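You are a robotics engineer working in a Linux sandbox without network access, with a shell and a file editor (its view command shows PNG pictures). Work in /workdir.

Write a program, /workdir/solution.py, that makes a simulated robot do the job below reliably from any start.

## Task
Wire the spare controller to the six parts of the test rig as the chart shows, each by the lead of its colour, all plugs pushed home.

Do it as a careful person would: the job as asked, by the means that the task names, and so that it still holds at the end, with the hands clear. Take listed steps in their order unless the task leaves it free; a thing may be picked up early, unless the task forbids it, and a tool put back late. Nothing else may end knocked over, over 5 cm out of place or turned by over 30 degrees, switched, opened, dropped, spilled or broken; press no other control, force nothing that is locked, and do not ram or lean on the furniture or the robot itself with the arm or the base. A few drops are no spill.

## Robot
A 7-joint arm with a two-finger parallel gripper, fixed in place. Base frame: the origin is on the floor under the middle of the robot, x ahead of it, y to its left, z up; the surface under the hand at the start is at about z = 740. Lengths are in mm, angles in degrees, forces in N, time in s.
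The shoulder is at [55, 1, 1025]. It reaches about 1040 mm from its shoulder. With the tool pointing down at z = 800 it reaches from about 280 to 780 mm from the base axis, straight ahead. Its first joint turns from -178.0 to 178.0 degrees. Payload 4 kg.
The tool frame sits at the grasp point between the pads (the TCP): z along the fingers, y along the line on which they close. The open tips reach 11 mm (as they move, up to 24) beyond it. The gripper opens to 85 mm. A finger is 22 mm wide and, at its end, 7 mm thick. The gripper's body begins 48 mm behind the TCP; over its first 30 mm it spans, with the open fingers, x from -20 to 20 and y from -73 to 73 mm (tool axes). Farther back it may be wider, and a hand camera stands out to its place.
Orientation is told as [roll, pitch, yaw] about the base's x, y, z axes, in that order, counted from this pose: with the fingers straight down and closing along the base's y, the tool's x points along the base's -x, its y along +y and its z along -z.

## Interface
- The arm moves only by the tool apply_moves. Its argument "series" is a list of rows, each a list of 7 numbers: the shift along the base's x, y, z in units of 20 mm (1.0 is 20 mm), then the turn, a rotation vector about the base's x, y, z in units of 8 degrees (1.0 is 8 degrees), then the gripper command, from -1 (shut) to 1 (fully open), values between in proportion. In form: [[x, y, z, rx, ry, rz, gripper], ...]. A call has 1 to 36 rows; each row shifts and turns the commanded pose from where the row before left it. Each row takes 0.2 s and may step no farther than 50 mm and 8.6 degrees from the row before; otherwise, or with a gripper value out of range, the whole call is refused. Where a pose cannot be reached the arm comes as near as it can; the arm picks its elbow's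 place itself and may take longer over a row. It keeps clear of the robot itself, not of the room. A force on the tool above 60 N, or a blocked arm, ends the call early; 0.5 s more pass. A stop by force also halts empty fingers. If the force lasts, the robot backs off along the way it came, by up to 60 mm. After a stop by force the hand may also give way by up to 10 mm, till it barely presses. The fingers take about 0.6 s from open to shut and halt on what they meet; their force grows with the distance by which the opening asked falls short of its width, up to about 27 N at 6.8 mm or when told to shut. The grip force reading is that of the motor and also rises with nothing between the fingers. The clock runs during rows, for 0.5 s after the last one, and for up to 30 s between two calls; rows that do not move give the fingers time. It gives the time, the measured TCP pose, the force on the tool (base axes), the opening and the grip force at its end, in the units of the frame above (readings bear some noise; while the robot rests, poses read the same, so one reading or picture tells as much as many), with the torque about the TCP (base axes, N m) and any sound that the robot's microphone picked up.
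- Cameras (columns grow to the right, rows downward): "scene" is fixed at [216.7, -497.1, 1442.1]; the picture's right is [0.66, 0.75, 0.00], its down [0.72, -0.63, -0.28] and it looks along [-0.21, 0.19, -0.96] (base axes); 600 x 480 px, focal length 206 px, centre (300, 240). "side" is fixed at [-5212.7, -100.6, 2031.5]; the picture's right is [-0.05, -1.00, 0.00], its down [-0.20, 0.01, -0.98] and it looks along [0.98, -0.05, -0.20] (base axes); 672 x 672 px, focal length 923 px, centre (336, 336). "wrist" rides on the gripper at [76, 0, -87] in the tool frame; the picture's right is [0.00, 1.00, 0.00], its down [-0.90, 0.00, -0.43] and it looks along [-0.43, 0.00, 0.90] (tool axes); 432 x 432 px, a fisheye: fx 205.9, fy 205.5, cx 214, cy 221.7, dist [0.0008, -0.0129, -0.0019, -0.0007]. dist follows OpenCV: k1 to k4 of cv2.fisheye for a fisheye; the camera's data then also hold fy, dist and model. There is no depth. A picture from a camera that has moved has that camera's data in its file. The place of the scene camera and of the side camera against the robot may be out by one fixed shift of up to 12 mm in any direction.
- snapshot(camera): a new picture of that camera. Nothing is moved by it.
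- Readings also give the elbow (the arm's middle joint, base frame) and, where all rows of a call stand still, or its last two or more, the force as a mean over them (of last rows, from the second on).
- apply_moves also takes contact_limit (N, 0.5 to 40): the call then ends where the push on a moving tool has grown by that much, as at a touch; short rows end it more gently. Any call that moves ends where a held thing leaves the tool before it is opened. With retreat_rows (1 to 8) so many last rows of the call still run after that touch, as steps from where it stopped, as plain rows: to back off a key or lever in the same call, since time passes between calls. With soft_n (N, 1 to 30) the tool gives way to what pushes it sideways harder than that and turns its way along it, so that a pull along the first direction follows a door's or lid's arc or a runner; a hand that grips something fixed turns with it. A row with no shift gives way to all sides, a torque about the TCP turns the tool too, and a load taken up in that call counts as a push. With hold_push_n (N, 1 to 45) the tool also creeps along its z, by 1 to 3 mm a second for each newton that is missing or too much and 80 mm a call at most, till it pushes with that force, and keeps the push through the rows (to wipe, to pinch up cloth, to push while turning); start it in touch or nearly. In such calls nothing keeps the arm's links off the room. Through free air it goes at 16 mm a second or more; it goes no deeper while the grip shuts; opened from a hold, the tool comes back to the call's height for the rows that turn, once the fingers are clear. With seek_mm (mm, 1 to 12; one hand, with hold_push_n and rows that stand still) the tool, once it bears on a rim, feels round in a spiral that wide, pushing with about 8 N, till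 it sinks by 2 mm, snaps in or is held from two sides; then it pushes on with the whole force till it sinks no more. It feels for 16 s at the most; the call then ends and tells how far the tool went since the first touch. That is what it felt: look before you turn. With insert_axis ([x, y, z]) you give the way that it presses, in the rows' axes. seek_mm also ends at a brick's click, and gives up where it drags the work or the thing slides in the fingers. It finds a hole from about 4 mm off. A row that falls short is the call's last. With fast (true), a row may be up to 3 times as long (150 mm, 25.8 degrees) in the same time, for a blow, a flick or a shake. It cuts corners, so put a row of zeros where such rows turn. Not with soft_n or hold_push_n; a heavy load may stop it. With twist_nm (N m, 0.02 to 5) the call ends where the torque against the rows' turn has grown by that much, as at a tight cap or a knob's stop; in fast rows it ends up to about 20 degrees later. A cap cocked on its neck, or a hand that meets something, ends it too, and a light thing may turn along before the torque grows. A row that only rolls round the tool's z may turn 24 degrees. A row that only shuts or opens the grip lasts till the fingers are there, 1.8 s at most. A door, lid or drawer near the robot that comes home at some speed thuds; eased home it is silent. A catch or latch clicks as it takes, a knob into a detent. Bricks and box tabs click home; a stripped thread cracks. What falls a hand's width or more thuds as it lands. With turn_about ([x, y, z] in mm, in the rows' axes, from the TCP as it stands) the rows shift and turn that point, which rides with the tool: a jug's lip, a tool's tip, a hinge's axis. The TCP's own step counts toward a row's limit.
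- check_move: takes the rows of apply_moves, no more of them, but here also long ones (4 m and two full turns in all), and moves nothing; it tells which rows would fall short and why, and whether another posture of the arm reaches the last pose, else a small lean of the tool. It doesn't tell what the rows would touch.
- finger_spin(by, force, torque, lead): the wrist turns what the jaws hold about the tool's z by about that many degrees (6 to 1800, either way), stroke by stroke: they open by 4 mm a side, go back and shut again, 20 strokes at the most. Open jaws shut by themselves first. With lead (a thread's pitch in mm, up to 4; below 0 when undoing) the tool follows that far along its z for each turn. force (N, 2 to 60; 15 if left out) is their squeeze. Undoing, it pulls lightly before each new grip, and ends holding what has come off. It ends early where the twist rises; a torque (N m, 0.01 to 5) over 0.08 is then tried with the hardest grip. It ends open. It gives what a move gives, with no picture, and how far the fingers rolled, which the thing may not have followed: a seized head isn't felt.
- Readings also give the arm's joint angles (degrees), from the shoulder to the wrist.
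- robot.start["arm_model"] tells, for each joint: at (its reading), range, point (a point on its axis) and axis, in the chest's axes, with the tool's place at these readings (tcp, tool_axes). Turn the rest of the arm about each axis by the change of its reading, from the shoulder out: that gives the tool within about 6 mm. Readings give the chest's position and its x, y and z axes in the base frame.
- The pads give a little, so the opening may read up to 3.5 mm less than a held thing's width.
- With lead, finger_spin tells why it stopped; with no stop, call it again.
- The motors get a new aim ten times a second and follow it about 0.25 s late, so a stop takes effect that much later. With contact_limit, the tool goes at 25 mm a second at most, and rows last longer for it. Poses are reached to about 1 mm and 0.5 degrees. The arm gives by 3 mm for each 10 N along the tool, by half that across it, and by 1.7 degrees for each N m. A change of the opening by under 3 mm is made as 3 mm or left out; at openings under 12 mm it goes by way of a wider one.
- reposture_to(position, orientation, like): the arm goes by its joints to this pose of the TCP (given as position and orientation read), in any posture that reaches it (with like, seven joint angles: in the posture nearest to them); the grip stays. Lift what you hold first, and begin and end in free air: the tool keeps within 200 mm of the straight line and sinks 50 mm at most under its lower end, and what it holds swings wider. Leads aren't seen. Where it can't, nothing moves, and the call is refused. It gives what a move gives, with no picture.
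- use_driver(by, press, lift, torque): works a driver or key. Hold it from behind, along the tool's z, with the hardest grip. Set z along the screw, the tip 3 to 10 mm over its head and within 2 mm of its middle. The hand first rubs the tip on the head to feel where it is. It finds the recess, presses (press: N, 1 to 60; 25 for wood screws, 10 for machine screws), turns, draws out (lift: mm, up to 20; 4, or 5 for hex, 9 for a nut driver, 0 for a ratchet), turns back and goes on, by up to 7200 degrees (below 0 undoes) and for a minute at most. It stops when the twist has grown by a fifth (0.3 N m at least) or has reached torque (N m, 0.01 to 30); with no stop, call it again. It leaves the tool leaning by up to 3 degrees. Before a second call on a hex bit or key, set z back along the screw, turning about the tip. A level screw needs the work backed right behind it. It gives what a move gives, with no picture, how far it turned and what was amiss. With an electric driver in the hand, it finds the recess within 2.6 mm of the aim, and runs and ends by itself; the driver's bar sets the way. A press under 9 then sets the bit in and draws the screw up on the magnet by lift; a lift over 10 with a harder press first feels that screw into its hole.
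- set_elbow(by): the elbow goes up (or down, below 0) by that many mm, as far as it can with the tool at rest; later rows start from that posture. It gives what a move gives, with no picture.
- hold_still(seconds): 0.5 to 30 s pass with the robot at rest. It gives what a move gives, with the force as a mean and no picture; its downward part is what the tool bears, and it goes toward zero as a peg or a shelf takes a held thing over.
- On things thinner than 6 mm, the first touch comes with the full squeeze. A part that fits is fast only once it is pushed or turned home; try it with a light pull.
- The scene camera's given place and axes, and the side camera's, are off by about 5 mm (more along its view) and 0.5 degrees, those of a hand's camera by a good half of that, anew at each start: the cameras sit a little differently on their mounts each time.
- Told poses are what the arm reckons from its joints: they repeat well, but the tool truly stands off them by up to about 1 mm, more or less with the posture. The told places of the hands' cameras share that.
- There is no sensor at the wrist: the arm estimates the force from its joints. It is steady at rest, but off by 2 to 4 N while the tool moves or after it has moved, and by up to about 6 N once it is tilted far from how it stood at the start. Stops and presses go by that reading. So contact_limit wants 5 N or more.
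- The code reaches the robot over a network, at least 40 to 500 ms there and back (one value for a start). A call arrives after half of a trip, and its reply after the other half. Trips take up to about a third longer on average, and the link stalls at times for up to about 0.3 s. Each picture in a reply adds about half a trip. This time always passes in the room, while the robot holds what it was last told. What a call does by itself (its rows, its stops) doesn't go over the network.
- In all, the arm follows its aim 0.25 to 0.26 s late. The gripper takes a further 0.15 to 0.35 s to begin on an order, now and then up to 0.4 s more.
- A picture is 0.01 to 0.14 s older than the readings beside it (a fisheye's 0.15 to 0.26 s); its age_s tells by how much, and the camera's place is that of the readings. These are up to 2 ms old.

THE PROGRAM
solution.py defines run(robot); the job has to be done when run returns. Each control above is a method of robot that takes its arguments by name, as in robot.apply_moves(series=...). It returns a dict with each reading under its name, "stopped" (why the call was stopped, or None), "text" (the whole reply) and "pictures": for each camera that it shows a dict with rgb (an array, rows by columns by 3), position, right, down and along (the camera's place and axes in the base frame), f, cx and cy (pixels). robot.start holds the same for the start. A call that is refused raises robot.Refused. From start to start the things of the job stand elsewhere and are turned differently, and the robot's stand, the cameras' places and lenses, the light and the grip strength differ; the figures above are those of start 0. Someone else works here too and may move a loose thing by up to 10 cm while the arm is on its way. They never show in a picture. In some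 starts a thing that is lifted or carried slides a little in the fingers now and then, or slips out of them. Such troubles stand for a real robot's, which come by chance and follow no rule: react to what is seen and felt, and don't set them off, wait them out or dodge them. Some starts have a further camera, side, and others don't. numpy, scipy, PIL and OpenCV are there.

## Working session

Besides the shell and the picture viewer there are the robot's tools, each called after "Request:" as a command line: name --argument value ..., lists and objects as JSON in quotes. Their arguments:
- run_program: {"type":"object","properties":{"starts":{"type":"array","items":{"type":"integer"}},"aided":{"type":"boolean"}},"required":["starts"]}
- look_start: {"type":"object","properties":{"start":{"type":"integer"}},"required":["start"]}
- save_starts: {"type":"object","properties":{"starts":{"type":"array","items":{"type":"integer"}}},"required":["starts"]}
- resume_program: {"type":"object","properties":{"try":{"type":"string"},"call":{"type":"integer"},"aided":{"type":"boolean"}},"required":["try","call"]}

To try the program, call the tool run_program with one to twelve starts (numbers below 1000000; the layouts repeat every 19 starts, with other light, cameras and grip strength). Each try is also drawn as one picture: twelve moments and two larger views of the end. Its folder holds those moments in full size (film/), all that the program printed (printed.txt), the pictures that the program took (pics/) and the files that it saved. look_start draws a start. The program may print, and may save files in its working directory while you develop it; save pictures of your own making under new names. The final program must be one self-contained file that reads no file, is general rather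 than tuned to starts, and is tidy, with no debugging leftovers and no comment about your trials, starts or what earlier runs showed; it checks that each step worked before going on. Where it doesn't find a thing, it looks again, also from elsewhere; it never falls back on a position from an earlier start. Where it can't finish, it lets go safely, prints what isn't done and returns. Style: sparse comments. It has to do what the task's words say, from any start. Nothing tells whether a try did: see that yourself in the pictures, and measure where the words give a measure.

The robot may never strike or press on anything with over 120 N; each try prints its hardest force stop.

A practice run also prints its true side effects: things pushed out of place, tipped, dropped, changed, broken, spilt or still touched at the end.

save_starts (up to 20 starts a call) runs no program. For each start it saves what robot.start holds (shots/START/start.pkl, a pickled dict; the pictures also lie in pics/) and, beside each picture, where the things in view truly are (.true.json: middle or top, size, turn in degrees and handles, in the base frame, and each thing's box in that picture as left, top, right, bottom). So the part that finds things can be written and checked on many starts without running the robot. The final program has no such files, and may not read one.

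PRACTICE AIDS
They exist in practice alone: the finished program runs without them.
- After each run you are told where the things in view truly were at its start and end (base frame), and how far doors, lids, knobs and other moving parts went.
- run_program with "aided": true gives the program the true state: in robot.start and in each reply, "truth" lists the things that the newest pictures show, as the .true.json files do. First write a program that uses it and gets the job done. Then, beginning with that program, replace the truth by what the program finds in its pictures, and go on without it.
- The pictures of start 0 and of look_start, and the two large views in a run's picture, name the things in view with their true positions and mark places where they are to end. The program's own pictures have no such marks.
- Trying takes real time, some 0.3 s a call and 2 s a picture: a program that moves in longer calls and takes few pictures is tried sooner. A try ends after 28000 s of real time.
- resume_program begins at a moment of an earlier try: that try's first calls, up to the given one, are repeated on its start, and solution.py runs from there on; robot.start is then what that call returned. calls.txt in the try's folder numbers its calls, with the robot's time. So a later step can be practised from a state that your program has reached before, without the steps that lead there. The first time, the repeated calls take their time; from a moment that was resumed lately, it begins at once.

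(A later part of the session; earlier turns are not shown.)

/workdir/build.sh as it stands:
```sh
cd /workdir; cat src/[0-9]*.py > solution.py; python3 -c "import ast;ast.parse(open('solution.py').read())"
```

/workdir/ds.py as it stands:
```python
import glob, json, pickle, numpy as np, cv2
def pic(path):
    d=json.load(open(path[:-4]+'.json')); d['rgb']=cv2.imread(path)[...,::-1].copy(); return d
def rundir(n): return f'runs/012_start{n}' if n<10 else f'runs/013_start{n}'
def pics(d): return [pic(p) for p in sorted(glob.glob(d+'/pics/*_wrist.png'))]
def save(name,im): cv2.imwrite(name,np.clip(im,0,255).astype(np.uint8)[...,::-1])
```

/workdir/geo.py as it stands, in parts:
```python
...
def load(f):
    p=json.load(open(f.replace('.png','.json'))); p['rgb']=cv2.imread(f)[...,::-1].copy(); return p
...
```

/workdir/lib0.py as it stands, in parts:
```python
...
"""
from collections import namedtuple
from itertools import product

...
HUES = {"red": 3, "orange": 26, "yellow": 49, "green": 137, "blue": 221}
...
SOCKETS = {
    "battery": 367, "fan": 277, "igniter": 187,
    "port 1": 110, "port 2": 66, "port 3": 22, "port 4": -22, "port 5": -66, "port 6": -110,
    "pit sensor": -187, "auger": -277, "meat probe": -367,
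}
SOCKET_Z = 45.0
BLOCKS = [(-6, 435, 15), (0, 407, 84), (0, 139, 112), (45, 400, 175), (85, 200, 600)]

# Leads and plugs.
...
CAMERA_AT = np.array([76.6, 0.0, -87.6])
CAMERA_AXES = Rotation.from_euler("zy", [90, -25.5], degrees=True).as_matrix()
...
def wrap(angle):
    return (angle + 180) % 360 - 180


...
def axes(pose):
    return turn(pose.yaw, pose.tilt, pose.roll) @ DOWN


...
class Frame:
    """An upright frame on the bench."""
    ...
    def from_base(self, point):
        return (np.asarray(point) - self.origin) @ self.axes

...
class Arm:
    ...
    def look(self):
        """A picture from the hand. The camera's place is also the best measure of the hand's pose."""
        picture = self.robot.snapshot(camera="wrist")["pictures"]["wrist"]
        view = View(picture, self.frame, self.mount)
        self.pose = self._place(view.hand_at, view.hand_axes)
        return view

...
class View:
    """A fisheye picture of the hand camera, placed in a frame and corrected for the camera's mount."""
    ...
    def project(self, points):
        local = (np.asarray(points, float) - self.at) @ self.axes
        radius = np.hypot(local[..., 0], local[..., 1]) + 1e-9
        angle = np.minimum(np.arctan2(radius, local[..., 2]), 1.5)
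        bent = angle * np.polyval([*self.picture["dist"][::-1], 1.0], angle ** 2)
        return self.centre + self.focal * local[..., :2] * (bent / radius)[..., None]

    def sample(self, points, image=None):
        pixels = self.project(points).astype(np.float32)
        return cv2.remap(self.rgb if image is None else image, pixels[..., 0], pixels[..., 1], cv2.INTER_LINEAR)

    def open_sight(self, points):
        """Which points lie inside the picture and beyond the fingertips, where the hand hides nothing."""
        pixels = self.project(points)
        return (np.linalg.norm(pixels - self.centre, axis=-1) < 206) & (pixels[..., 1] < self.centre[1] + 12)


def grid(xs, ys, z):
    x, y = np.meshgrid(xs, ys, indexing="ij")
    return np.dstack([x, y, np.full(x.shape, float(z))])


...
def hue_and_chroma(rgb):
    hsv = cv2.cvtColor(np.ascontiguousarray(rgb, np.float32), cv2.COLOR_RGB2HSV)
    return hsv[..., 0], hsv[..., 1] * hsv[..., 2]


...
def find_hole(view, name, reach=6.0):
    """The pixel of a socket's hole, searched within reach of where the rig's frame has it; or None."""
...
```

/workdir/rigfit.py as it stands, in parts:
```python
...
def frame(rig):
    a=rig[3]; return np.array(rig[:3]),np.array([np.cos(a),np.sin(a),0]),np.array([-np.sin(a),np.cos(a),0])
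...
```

View /workdir/v/a.png

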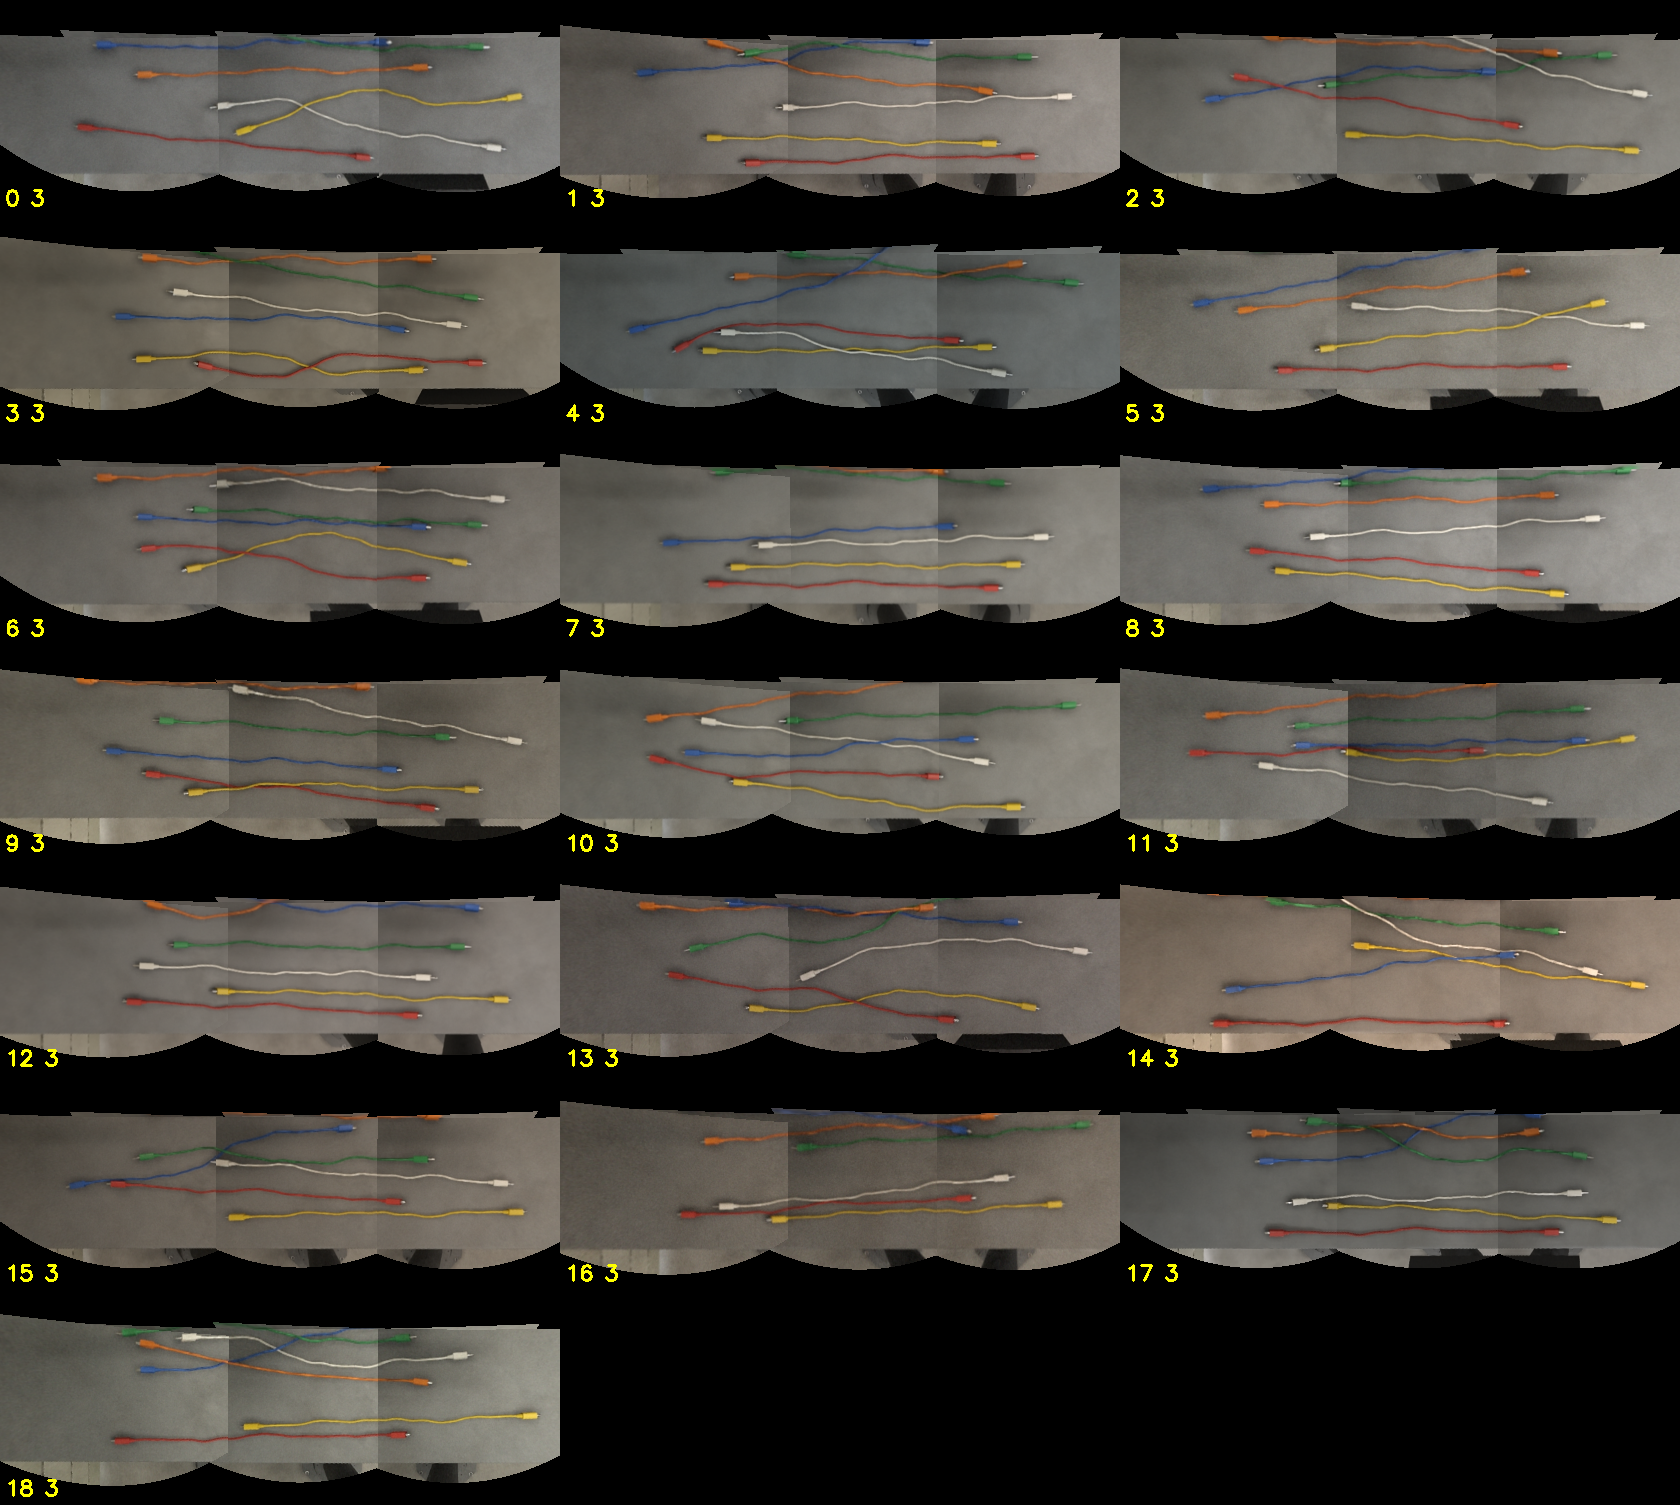

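```bash
cd /workdir && cat > t8.py <<'E'
from lib0 import *
from ds import *
np.set_printoptions(precision=2,suppress=True,linewidth=200)
for n in range(19):
    o,yaw,mount,P,sh=pickle.load(open(rundir(n)+'/over.pkl','rb'))
    f=Frame(o[0],o[1],yaw)
    v=View(P[1],f,mount)
    pts=grid(np.arange(-60,-300,-1.0),np.arange(300,-300,-1.0),4); ok=v.open_sight(pts)
    rgb=v.sample(pts); med=np.median(rgb[ok],axis=0); w=rgb/med
    hue,ch=hue_and_chroma(w); sat=ch/(w.max(axis=2)+1e-6)
    out=[]
    for c,h in HUES.items():
        m=ok&(sat>0.3)&(np.abs(wrap(hue-h))<(11 if h<90 else 30))
        if m.sum()<50: out.append('-'); continue
        m2=m&(sat>np.percentile(sat[m],60))
        out.append(f"{c[0]} h{np.median(wrap(hue[m2]-h))+h:.0f}±{np.std(wrap(hue[m2]-h)):.0f} s{np.percentile(sat[m],90):.2f} v{np.median(w.max(axis=2)[m2]):.1f}")
    m=ok&(sat<0.15)&(w.min(axis=2)>1.4)
    print(n,med.round(),' | '.join(out),'W',np.percentile(w.min(axis=2)[m],90).round(2) if m.any() else '-', 'bench sat99',np.percentile(sat[ok&(sat<0.2)],[50,95]))
E
python3 t8.py
cat > t9.py <<'E'
from lib0 import *
from ds import *
np.set_printoptions(precision=1,suppress=True,linewidth=200)
for n in [1,5,6,9,14,2,16]:
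    o,yaw,mount,P,sh=pickle.load(open(rundir(n)+'/over.pkl','rb'))
    f=Frame(o[0],o[1],yaw)
    pp=pics(rundir(n))[1:-3]
    print(n,o,yaw,mount)
    for p in pp:
        v=View(p,f,mount); 
        r={k:find_hole(v,k,6) for k in SOCKETS}
        print('  ',v.at,' '.join('-' if r[k] is None else '(%.1f %.1f)'%tuple(r[k]-v.project([0,SOCKETS[k],45])) for k in SOCKETS))
E
python3 t9.py
```

```text
0 [110. 107. 102.] r h2±1 s0.54 v1.1 | o h24±1 s0.62 v1.3 | y h50±1 s0.64 v1.6 | g h140±6 s0.38 v0.9 | b h221±1 s0.52 v0.9 W 1.73 bench sat99 [0.04 0.07]
1 [123. 114. 104.] r h3±1 s0.64 v1.1 | o h25±1 s0.63 v1.3 | y h49±1 s0.60 v1.4 | g h139±5 s0.53 v0.7 | b h222±4 s0.55 v0.7 W 1.7 bench sat99 [0.06 0.08]
2 [103.  99.  92.] r h3±1 s0.57 v1.1 | o h25±2 s0.67 v1.4 | y h49±1 s0.69 v1.5 | g h137±1 s0.53 v0.9 | b h221±2 s0.60 v1.0 W 1.77 bench sat99 [0.03 0.07]
3 [108. 100.  87.] r h4±1 s0.66 v1.1 | o h25±2 s0.69 v1.1 | y h50±1 s0.62 v1.4 | g h135±5 s0.44 v0.8 | b h221±1 s0.58 v1.1 W 1.79 bench sat99 [0.03 0.07]
4 [96. 98. 94.] r h2±1 s0.58 v1.2 | o h23±2 s0.68 v1.3 | y h48±1 s0.61 v1.4 | g h139±3 s0.40 v0.9 | b h221±2 s0.57 v1.0 W 1.75 bench sat99 [0.03 0.07]
5 [130. 123. 111.] r h3±1 s0.53 v1.0 | o h25±2 s0.61 v1.3 | y h50±1 s0.62 v1.4 | - | b h222±1 s0.53 v0.9 W 1.6 bench sat99 [0.04 0.08]
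6 [103.  97.  90.] r h3±2 s0.57 v1.2 | o h22±4 s0.57 v1.1 | y h48±1 s0.61 v1.5 | g h137±3 s0.52 v0.9 | b h221±1 s0.55 v1.1 W 1.64 bench sat99 [0.02 0.07]
7 [121. 116. 107.] r h2±1 s0.50 v1.1 | - | y h48±1 s0.63 v1.4 | g h137±1 s0.46 v1.0 | b h221±1 s0.52 v1.1 W 1.61 bench sat99 [0.03 0.07]
8 [140. 134. 126.] r h2±1 s0.54 v1.1 | o h23±1 s0.64 v1.3 | y h49±1 s0.56 v1.3 | g h138±5 s0.52 v0.7 | b h221±5 s0.51 v0.8 W 1.68 bench sat99 [0.05 0.07]
9 [99. 92. 82.] r h4±2 s0.64 v1.1 | o h27±6 s0.85 v1.1 | y h49±3 s0.68 v1.6 | g h135±2 s0.51 v1.0 | b h221±1 s0.56 v1.2 W 1.75 bench sat99 [0.02 0.07]
10 [114. 109. 100.] r h3±2 s0.57 v1.1 | o h22±3 s0.59 v1.0 | y h48±2 s0.66 v1.4 | g h136±2 s0.53 v0.9 | b h221±1 s0.54 v1.1 W 1.87 bench sat99 [0.02 0.07]
11 [89. 86. 80.] r h3±2 s0.58 v1.1 | o h22±2 s0.61 v1.1 | y h47±2 s0.70 v1.5 | g h136±2 s0.51 v0.9 | b h221±2 s0.59 v1.1 W 1.71 bench sat99 [0.02 0.08]
12 [118. 110. 102.] r h3±1 s0.54 v1.2 | o h23±2 s0.63 v1.1 | y h49±1 s0.65 v1.5 | g h135±1 s0.50 v0.9 | b h223±1 s0.50 v1.1 W 1.81 bench sat99 [0.02 0.07]
13 [95. 87. 81.] r h3±2 s0.60 v1.2 | o h24±3 s0.66 v1.5 | y h49±2 s0.66 v1.5 | g h137±3 s0.44 v0.9 | b h222±2 s0.57 v1.1 W 1.86 bench sat99 [0.03 0.07]
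14 [137. 120. 105.] r h4±1 s0.59 v1.1 | - | y h49±1 s0.65 v1.5 | g h135±4 s0.44 v0.9 | b h221±1 s0.55 v1.1 W 1.75 bench sat99 [0.02 0.06]
15 [104.  96.  85.] r h3±1 s0.58 v1.2 | - | y h49±1 s0.68 v1.6 | g h137±4 s0.45 v0.9 | b h221±2 s0.58 v1.0 W 1.75 bench sat99 [0.03 0.06]
16 [91. 82. 72.] r h2±2 s0.54 v1.2 | o h22±2 s0.60 v1.2 | y h49±2 s0.64 v1.5 | g h140±3 s0.54 v1.0 | b h222±1 s0.63 v1.4 W 1.8 bench sat99 [0.04 0.09]
17 [92. 89. 83.] r h3±1 s0.57 v1.2 | o h24±1 s0.66 v1.3 | y h48±1 s0.64 v1.7 | g h138±3 s0.50 v0.9 | b h221±2 s0.60 v1.1 W 1.96 bench sat99 [0.04 0.07]
18 [119. 115. 102.] r h3±1 s0.58 v1.1 | o h24±1 s0.64 v1.3 | y h49±1 s0.70 v1.6 | g h139±5 s0.47 v1.1 | b h221±2 s0.59 v0.9 W 1.89 bench sat99 [0.05 0.08]
1 [625.5 240.4 740. ] -0.11089687656196756 [ 3.2 -1.3 -5.6 -0.3  0.1 -0.3]
   [-353.7  -32.8  274.9] (-0.3 -1.1) (-0.3 -1.1) (-0.3 -1.0) (-0.4 -1.0) (-0.3 -0.8) (-0.3 -0.7) (-0.2 -0.7) (-0.2 -0.7) (-0.1 -0.5) (-0.1 -0.5) (-0.1 -0.3) (0.0 -0.2)
   [-191.2   -0.4  154.6] (-0.1 0.4) (0.0 0.4) (0.1 0.3) (0.0 0.3) (-0.2 0.1) (0.1 0.1) (0.3 0.1) (0.3 0.0) (0.3 -0.0) (0.2 -0.2) (0.2 -0.3) -
   [-128.6  177.5  211.6] - - (3.4 0.8) - - - - - - - - -
   [-135.4 -181.2  212.4] - - - (0.3 0.7) (0.2 0.7) (0.0 0.6) (-0.1 0.6) (-0.3 0.3) (-0.3 0.6) (-0.3 0.5) - -
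5 [528.9 239.5 740. ] -0.07184667609471801 [ 2.8 -0.8 -5.1 -0.2 -0.1 -0.1]
   [-279.2  -12.3  274.5] (-0.0 -0.3) (0.0 -0.4) (-0.1 -0.4) (-0.1 -0.3) (-0.2 -0.3) (-0.2 -0.3) (-0.1 -0.2) (-0.2 -0.2) (-0.1 -0.1) (-0.1 -0.3) (-0.1 -0.2) (0.0 -0.2)
   [-190.9    0.1  154.8] (0.1 0.0) (0.1 0.1) (0.1 0.0) (0.1 0.1) (-0.3 -0.1) (0.1 0.1) (0.2 0.1) (0.2 0.1) (0.2 0.2) (0.1 -0.0) (0.1 0.0) -
   [-130.4  176.   211.1] - - (0.2 0.2) (0.2 0.3) (0.1 0.3) (0.1 0.3) (0.0 0.2) (-0.1 0.4) (-0.0 0.3) - - -
   [-136.3 -180.3  211.9] - - - (-0.1 0.0) (-0.1 -0.0) (-0.0 -0.0) (0.0 0.1) (0.1 -0.1) (0.1 0.2) (0.4 0.1) - -
6 [527.5 239.  740. ] -0.3676899310997347 [ 1.8  4.2 -2.7 -0.2 -0.3  0.1]
   [-248.6  -37.5  275.8] (-0.1 -0.4) (-0.1 -0.3) (-0.1 -0.4) (-0.2 -0.3) (-0.2 -0.2) (-0.2 -0.0) (-0.1 -0.0) (-0.1 -0.1) (-0.1 -0.1) (-0.0 -0.1) (0.0 -0.1) (0.0 -0.1)
   [-191.4    0.1  156.5] (0.2 0.1) (0.3 0.1) (0.3 0.1) (0.6 -0.2) (0.1 0.1) (0.1 0.1) (0.1 0.2) (-0.0 0.2) (-0.2 -0.1) (-0.1 -0.0) (-0.1 -0.0) -
   [-135.2  172.4  212.9] - - (-0.0 0.2) (0.0 0.1) (-0.0 -0.1) (0.0 -0.1) (0.0 -0.2) (-0.0 -0.2) (0.0 -0.2) - - -
   [-136.5 -173.9  212.2] - - - (-0.2 0.2) (-0.2 0.2) (-0.1 0.2) (-0.1 0.1) (-0.0 0.2) (-0.0 0.2) (0.2 0.1) - -
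9 [531.5 338.7 740. ] 0.03648456064584943 [ 1.   2.  -5.  -0.1 -0.1 -0.2]
   [-245.3 -147.6  276.5] (-0.4 -0.2) (-0.4 -0.3) (-0.5 -0.2) (-0.6 -0.1) (-0.5 -0.1) (-0.6 -0.0) (-0.6 -0.1) (-0.7 -0.1) (-0.6 0.1) (-0.6 -0.2) (-0.8 -0.1) (-0.7 -0.1)
   [-190.    -1.   156.4] (0.4 0.0) (0.5 0.1) (0.6 0.1) (0.5 0.1) - (0.6 0.2) (0.7 0.1) (0.7 0.1) (0.6 0.0) (0.5 0.0) (0.5 -0.0) -
   [-131.7  173.5  213.9] - - (-3.5 0.9) (-3.3 0.8) (-3.1 0.5) (-2.8 0.4) - - - - - -
   [-132.9 -179.1  214.1] - - - (0.0 0.1) (0.3 0.2) (0.5 0.3) (0.9 0.5) (1.1 0.3) (1.5 0.8) (2.0 0.8) - -
14 [529.4 288.7 740. ] -0.13403783702613598 [-1.9 -2.   5.4 -0.1  0.   0.1]
   [-251.6  -84.   267. ] (0.0 -0.1) (-0.0 -0.0) (0.0 -0.0) (-0.1 0.1) (-0.0 0.1) (-0.1 0.0) (0.0 0.1) (0.0 0.0) (-0.0 0.2) (-0.0 -0.0) (-0.0 -0.0) (-0.1 0.0)
   [-192.3   -1.2  146.4] (0.3 0.2) (0.3 0.2) (0.3 0.3) (0.2 0.3) (0.1 0.4) (0.1 0.5) (0.1 0.5) (0.1 0.5) (0.0 0.4) (-0.2 0.3) (-0.1 0.3) -
   [-141.2  173.6  202.3] - - (1.1 0.7) (1.1 0.7) (1.0 0.8) (0.9 0.5) (0.8 0.5) (0.7 0.5) (0.6 0.4) (0.3 0.3) - -
   [-136.8 -173.3  202.2] - - (-0.1 -0.5) (-0.1 -0.1) (-0.1 -0.4) (-0.0 -0.3) (0.3 -0.3) (-0.0 -0.4) (0.1 -0.2) (0.3 -0.3) - -
2 [578.6 188.7 740. ] -0.004464245038504705 [ 4.2  0.1 -2.2 -0.1  0.1  0.1]
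   [-293.8    7.6  273. ] (-0.2 -0.3) (-0.2 -0.3) (-0.2 -0.2) (-0.3 -0.1) (-0.3 -0.2) (-0.3 -0.1) (-0.2 -0.1) (-0.2 -0.2) (-0.1 -0.0) (-0.2 -0.1) (-0.2 -0.1) (-0.0 -0.2)
   [-190.3   -1.3  153.2] (0.3 0.1) (0.2 0.0) (0.3 -0.0) (0.2 0.2) - (0.2 0.1) (0.2 0.2) (0.2 0.1) (0.1 -0.1) (0.0 0.0) (0.0 0.1) -
   [-131.8  172.   209.8] - - (0.5 0.3) (0.6 0.6) (0.4 0.5) (-0.1 0.5) (0.2 0.5) (0.2 0.5) (0.1 0.5) (-0.3 0.5) - -
   [-139.2 -180.   210.1] - - - (-0.2 -0.6) (-0.1 -0.7) (0.1 -0.5) (0.3 -0.6) (0.3 -1.0) (0.5 -0.2) (0.8 -0.2) - -
16 [578.5 239.9 740. ] -0.02402774012498421 [ 2.8 -0.7 -3.4 -0.   0.1  0.2]
   [-311.3  -26.7  274.5] (-0.2 -0.2) (-0.1 -0.0) (0.0 0.0) (-0.3 0.0) (-0.2 0.1) (-0.3 0.1) (-0.2 0.0) (-0.4 0.1) (-0.3 0.0) (-0.3 -0.0) (-0.2 -0.1) -
   [-192.    -1.   153.6] (0.3 0.0) (0.3 0.3) (0.3 0.2) (0.1 0.3) (-0.5 0.1) (0.0 0.3) (0.0 0.3) (-0.0 0.3) (-0.1 0.3) (-0.1 0.2) (-0.0 0.3) -
   [-131.2  174.8  210.6] - - (0.1 -0.1) (0.2 -0.1) (0.1 -0.2) (0.1 -0.2) (0.2 -0.2) (0.2 -0.1) (0.1 -0.1) - - -
   [-136.1 -179.1  211.5] - - - (-0.3 -0.3) (-0.1 -0.3) (0.0 -0.1) (0.1 -0.1) (0.2 0.0) (0.3 0.1) (0.6 -0.2) - -
```

```bash
cd /workdir && cat > src/20_view.py <<'E'
class View:
    """A fisheye picture of the hand camera, placed in a frame and corrected for the camera's mount."""

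    def __init__(self, picture, frame, mount):
        self.picture, self.rgb = picture, np.asarray(picture["rgb"], np.float32)
        told = Rotation.from_matrix(np.array([picture[key] for key in ("right", "down", "along")]).T).as_matrix()
        told, at = frame.axes.T @ told, frame.from_base(picture["position"])
        self.hand_axes = told @ CAMERA_AXES.T
        self.hand_at = at - self.hand_axes @ CAMERA_AT
        self.at = at + told @ mount[:3]
        self.axes = told @ Rotation.from_rotvec(mount[3:], degrees=True).as_matrix()
        self.focal = np.array([picture["f"], picture["fy"]])
        self.centre = np.array([picture["cx"], picture["cy"]])

    def _bent(self, angle):
        return angle * np.polyval([*self.picture["dist"][::-1], 1.0], angle ** 2)

    def project(self, points):
        local = (np.asarray(points, float) - self.at) @ self.axes
        radius = np.hypot(local[..., 0], local[..., 1]) + 1e-9
        bent = self._bent(np.minimum(np.arctan2(radius, local[..., 2]), 1.5))
        return self.centre + self.focal * local[..., :2] * (bent / radius)[..., None]

    def on_plane(self, pixels, axis, level):
        """Where the pixels' rays meet the plane on which one coordinate has a given value."""
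        flat = (np.asarray(pixels, float) - self.centre) / self.focal
        radius, table = np.linalg.norm(flat, axis=-1, keepdims=True) + 1e-9, np.linspace(0, 1.5, 300)
        angle = np.interp(radius, self._bent(table), table)
        rays = np.concatenate([flat / radius * np.sin(angle), np.cos(angle)], axis=-1) @ self.axes.T
        reach = (level - self.at[axis]) / (rays[..., axis, None] + 1e-12)
        return self.at + rays * np.where(reach > 0, reach, 1e6)

    def sample(self, points, image=None):
        pixels = self.project(points).astype(np.float32)
        image = self.rgb if image is None else np.asarray(image, np.float32)
        return cv2.remap(image, pixels[..., 0], pixels[..., 1], cv2.INTER_LINEAR)

    @cached_property
    def pixels(self):
        return np.dstack(np.meshgrid(*map(np.arange, self.rgb.shape[1::-1]))).astype(float)

    @cached_property
    def open(self):
        """The pixels that neither the hand nor the lens's rim hides."""
        return (np.linalg.norm(self.pixels - self.centre, axis=2) < 208) & (self.pixels[..., 1] < self.centre[1] + 12)

    @cached_property
    def bench(self):
        """The pixels that look onto the bench in front of the rig."""
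        x, y, _ = self.on_plane(self.pixels, 2, 0.0).transpose(2, 0, 1)
        return self.open & (x > BENCH_EDGE) & (x < BLOCKS[0][0] - 3) & (y > -500) & (y < 620)

    @cached_property
    def tints(self):
        """For each lead, how fully each pixel shows its colour, from 0 to 1."""
        rgb = self.rgb / np.median(self.rgb[self.bench if self.bench.sum() > 500 else self.open], axis=0)
        hue, chroma = hue_and_chroma(rgb)
        purity = chroma / np.maximum(rgb.max(axis=2), 0.5)
        nearest = np.argmin([np.abs(wrap(hue - own)) for own in HUES.values()], axis=0)
        tints = {colour: np.clip((purity - 0.08) / 0.42, 0, 1) * (nearest == index) * (np.abs(wrap(hue - own)) < 35)
                 for index, (colour, own) in enumerate(HUES.items())}
        grey = rgb.mean(axis=2)
        ground = cv2.medianBlur(np.uint8(np.clip(np.where(self.bench, grey, 1) * 100, 1, 255)), 51) / 100
        tints["white"] = np.clip((grey / ground - 1.08) / 0.42, 0, 1) * (purity < 0.17)
        return tints

    def others(self, colour):
        return np.max([tint for name, tint in self.tints.items() if name != colour], axis=0)


def grid(xs, ys, z):
    x, y = np.meshgrid(xs, ys, indexing="ij")
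    return np.dstack([x, y, np.full(x.shape, float(z))])


def disc(size):
    return cv2.getStructuringElement(cv2.MORPH_ELLIPSE, (size, size))


def hue_and_chroma(rgb):
    hsv = cv2.cvtColor(np.ascontiguousarray(rgb, np.float32), cv2.COLOR_RGB2HSV)
    return hsv[..., 0], hsv[..., 1] * hsv[..., 2]


E
python3 - <<'E'
s=open('/workdir/src/00_head.py').read()
s=s.replace("from collections import namedtuple\n","import time\nfrom collections import namedtuple\nfrom functools import cached_property\n")
s=s.replace("SOCKET_Z = 45.0\n","SOCKET_Z = 45.0\nBENCH_EDGE = -314.0\n")
open('/workdir/src/00_head.py','w').write(s)
s=open('/workdir/src/10_arm.py').read()
s=s.replace('''        picture = self.robot.snapshot''','''        time.sleep(0.45)  # pictures lag behind, so the arm has to be at rest for a while
        picture = self.robot.snapshot''')
open('/workdir/src/10_arm.py','w').write(s)
E
sh build.sh; cp solution.py lib0.py
cat > t10.py <<'E'
from lib0 import *
from ds import *
COL={'red':(255,0,0),'orange':(255,140,0),'yellow':(255,255,0),'green':(0,220,0),'blue':(60,90,255),'white':(255,255,255)}
def lab(v):
    o=np.zeros_like(v.rgb)
    for c,t in v.tints.items(): o+=t[...,None]*np.array(COL[c])
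    o[~v.bench]*=0.4; o[~v.bench]+=30
    return o
if __name__=='__main__':
  rows=[]
  for n in [14,4,11,16]:
    o,yaw,mount,P,sh=pickle.load(open(rundir(n)+'/over.pkl','rb'))
    f=Frame(o[0],o[1],yaw); pp=pics(rundir(n))
    r=[]
    for p in (P[1],pp[-6]):
        v=View(p,f,mount); r+= [v.rgb[:270],lab(v)[:270]]
    rows.append(np.hstack(r))
  save('v/a.png',np.vstack(rows))
E
python3 t10.py
```

```text
(no output)
```

View /workdir/v/a.png

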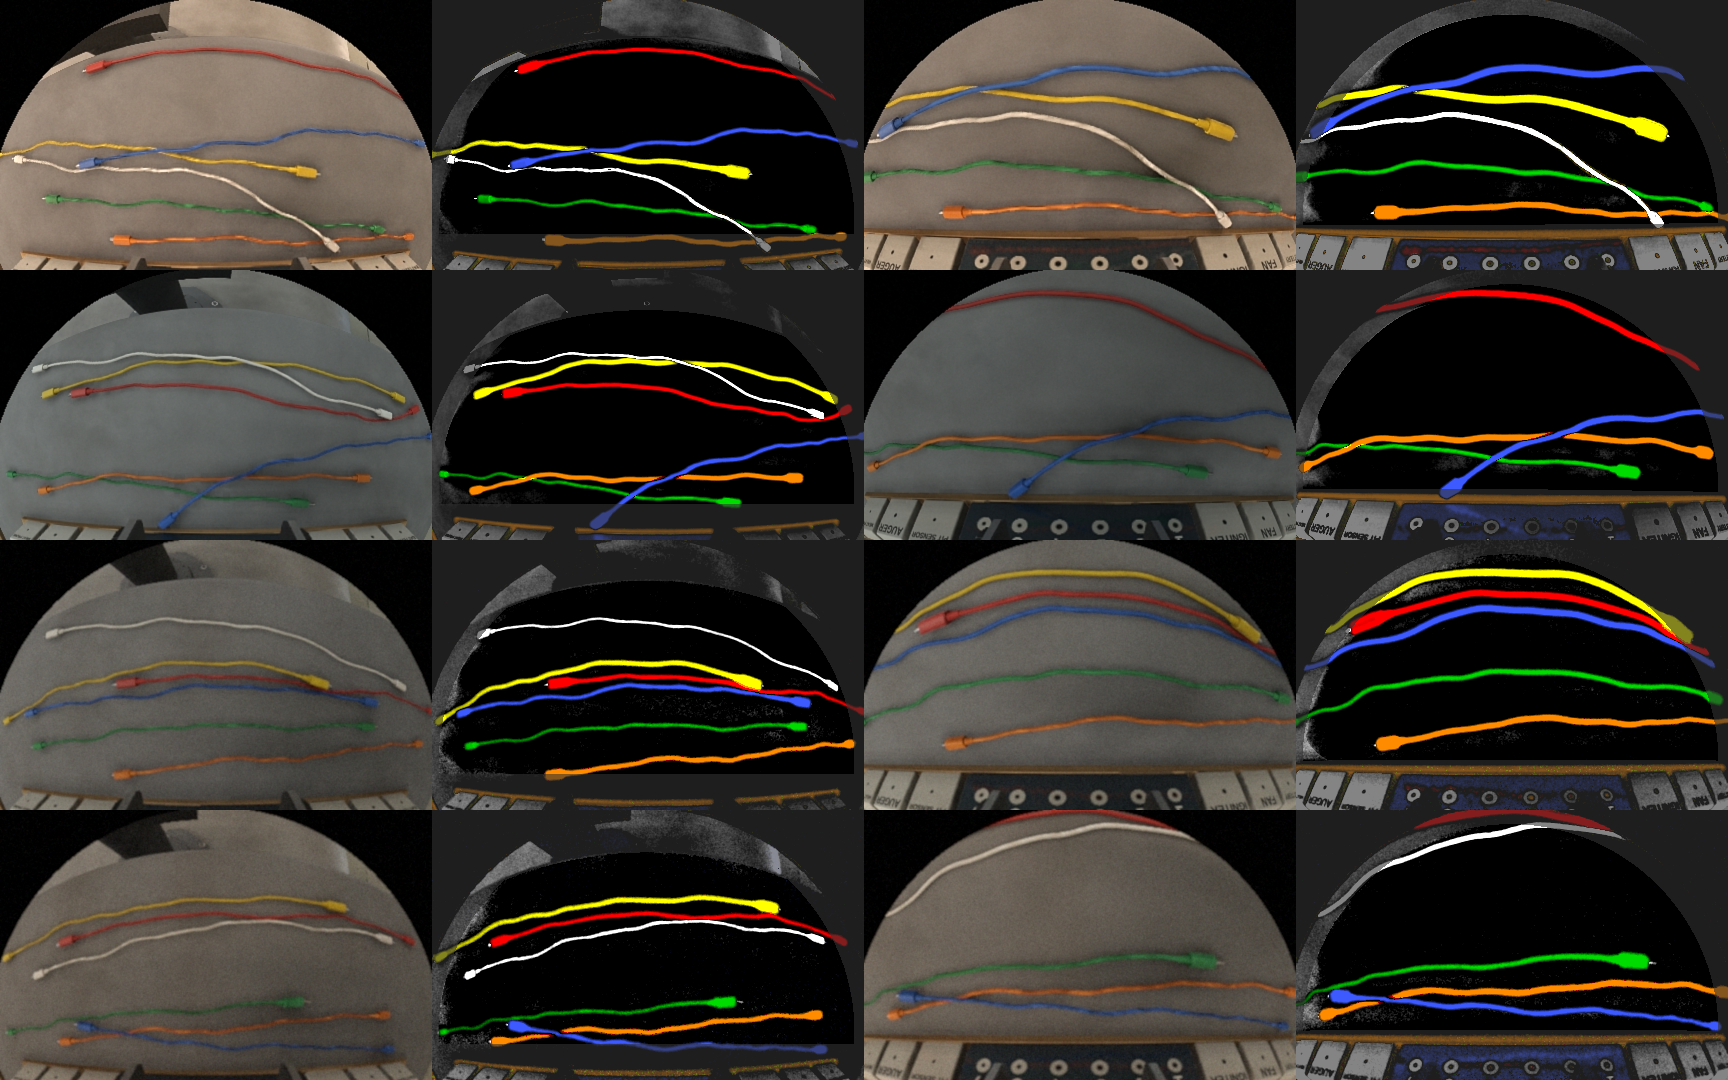

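```bash
cd /workdir && python3 - <<'E'
s=open('/workdir/src/20_view.py').read()
s=s.replace("np.clip((purity - 0.08) / 0.42, 0, 1)","np.clip((purity - 0.1) / 0.48, 0, 1)")
s=s.replace('''        ground = cv2.medianBlur(np.uint8(np.clip(np.where(self.bench, grey, 1) * 100, 1, 255)), 51) / 100
        tints["white"] = np.clip((grey / ground - 1.08) / 0.42, 0, 1) * (purity < 0.17)
''','''        bare = np.float32(self.bench & (purity < 0.17) & (grey < 1.5)) + 1e-4
        around = cv2.blur(np.minimum(grey, 1.5) * bare, (61, 61)) / cv2.blur(bare, (61, 61))
        ground = cv2.medianBlur(np.uint8(np.clip(np.where(bare > 0.5, grey, around) * 100, 10, 255)), 51) / 100
        tints["white"] = np.clip((grey / ground - 1.1) / 0.4, 0, 1) * (purity < 0.17)
''')
open('/workdir/src/20_view.py','w').write(s)
E
sh build.sh; cp solution.py lib0.py
cat > t11.py <<'E'
from lib0 import *
from ds import *
# close-ups of plugs, top-down rectified, from calibration pictures
import re
tiles=[]
for n,col,xy in [(14,'orange',(489,149)),(14,'yellow',(388,405)),(4,'green',(531,321)),(16,'green',(465,351)),(11,'red',(450,131)),(1,'white',(445,386)),(1,'blue',(573,118)),(5,'white',(378,362))]:
    o,yaw,mount,P,sh=pickle.load(open(rundir(n)+'/over.pkl','rb'))
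    f=Frame(o[0],o[1],yaw); c=f.from_base([*xy,746])
    vs=[View(p,f,mount) for p in pics(rundir(n))[1:]]
    vs=[v for v in vs if v.open[tuple(np.clip(v.project(c)[::-1].astype(int),0,431))]]
    v=min(vs,key=lambda v:np.linalg.norm(v.at-c))
    pts=grid(c[0]-np.arange(-20,20,0.2),c[1]-np.arange(-42,42,0.2),6)
    a=v.sample(pts)*1.3; t=v.sample(pts,v.tints[col])
    a=np.ascontiguousarray(a); cv2.putText(a,f'{col} {(v.at-c).round()}',(2,12),0,0.45,(255,255,255))
    b=np.dstack([t*255]*3); b[::25,:,0]=255; b[:,10::25,0]=255
    tiles.append(np.vstack([a,b]))
save('v/a.png',np.vstack([np.hstack(tiles[:4]),np.hstack(tiles[4:])]))
E
python3 t11.py
```

```text
(no output)
```

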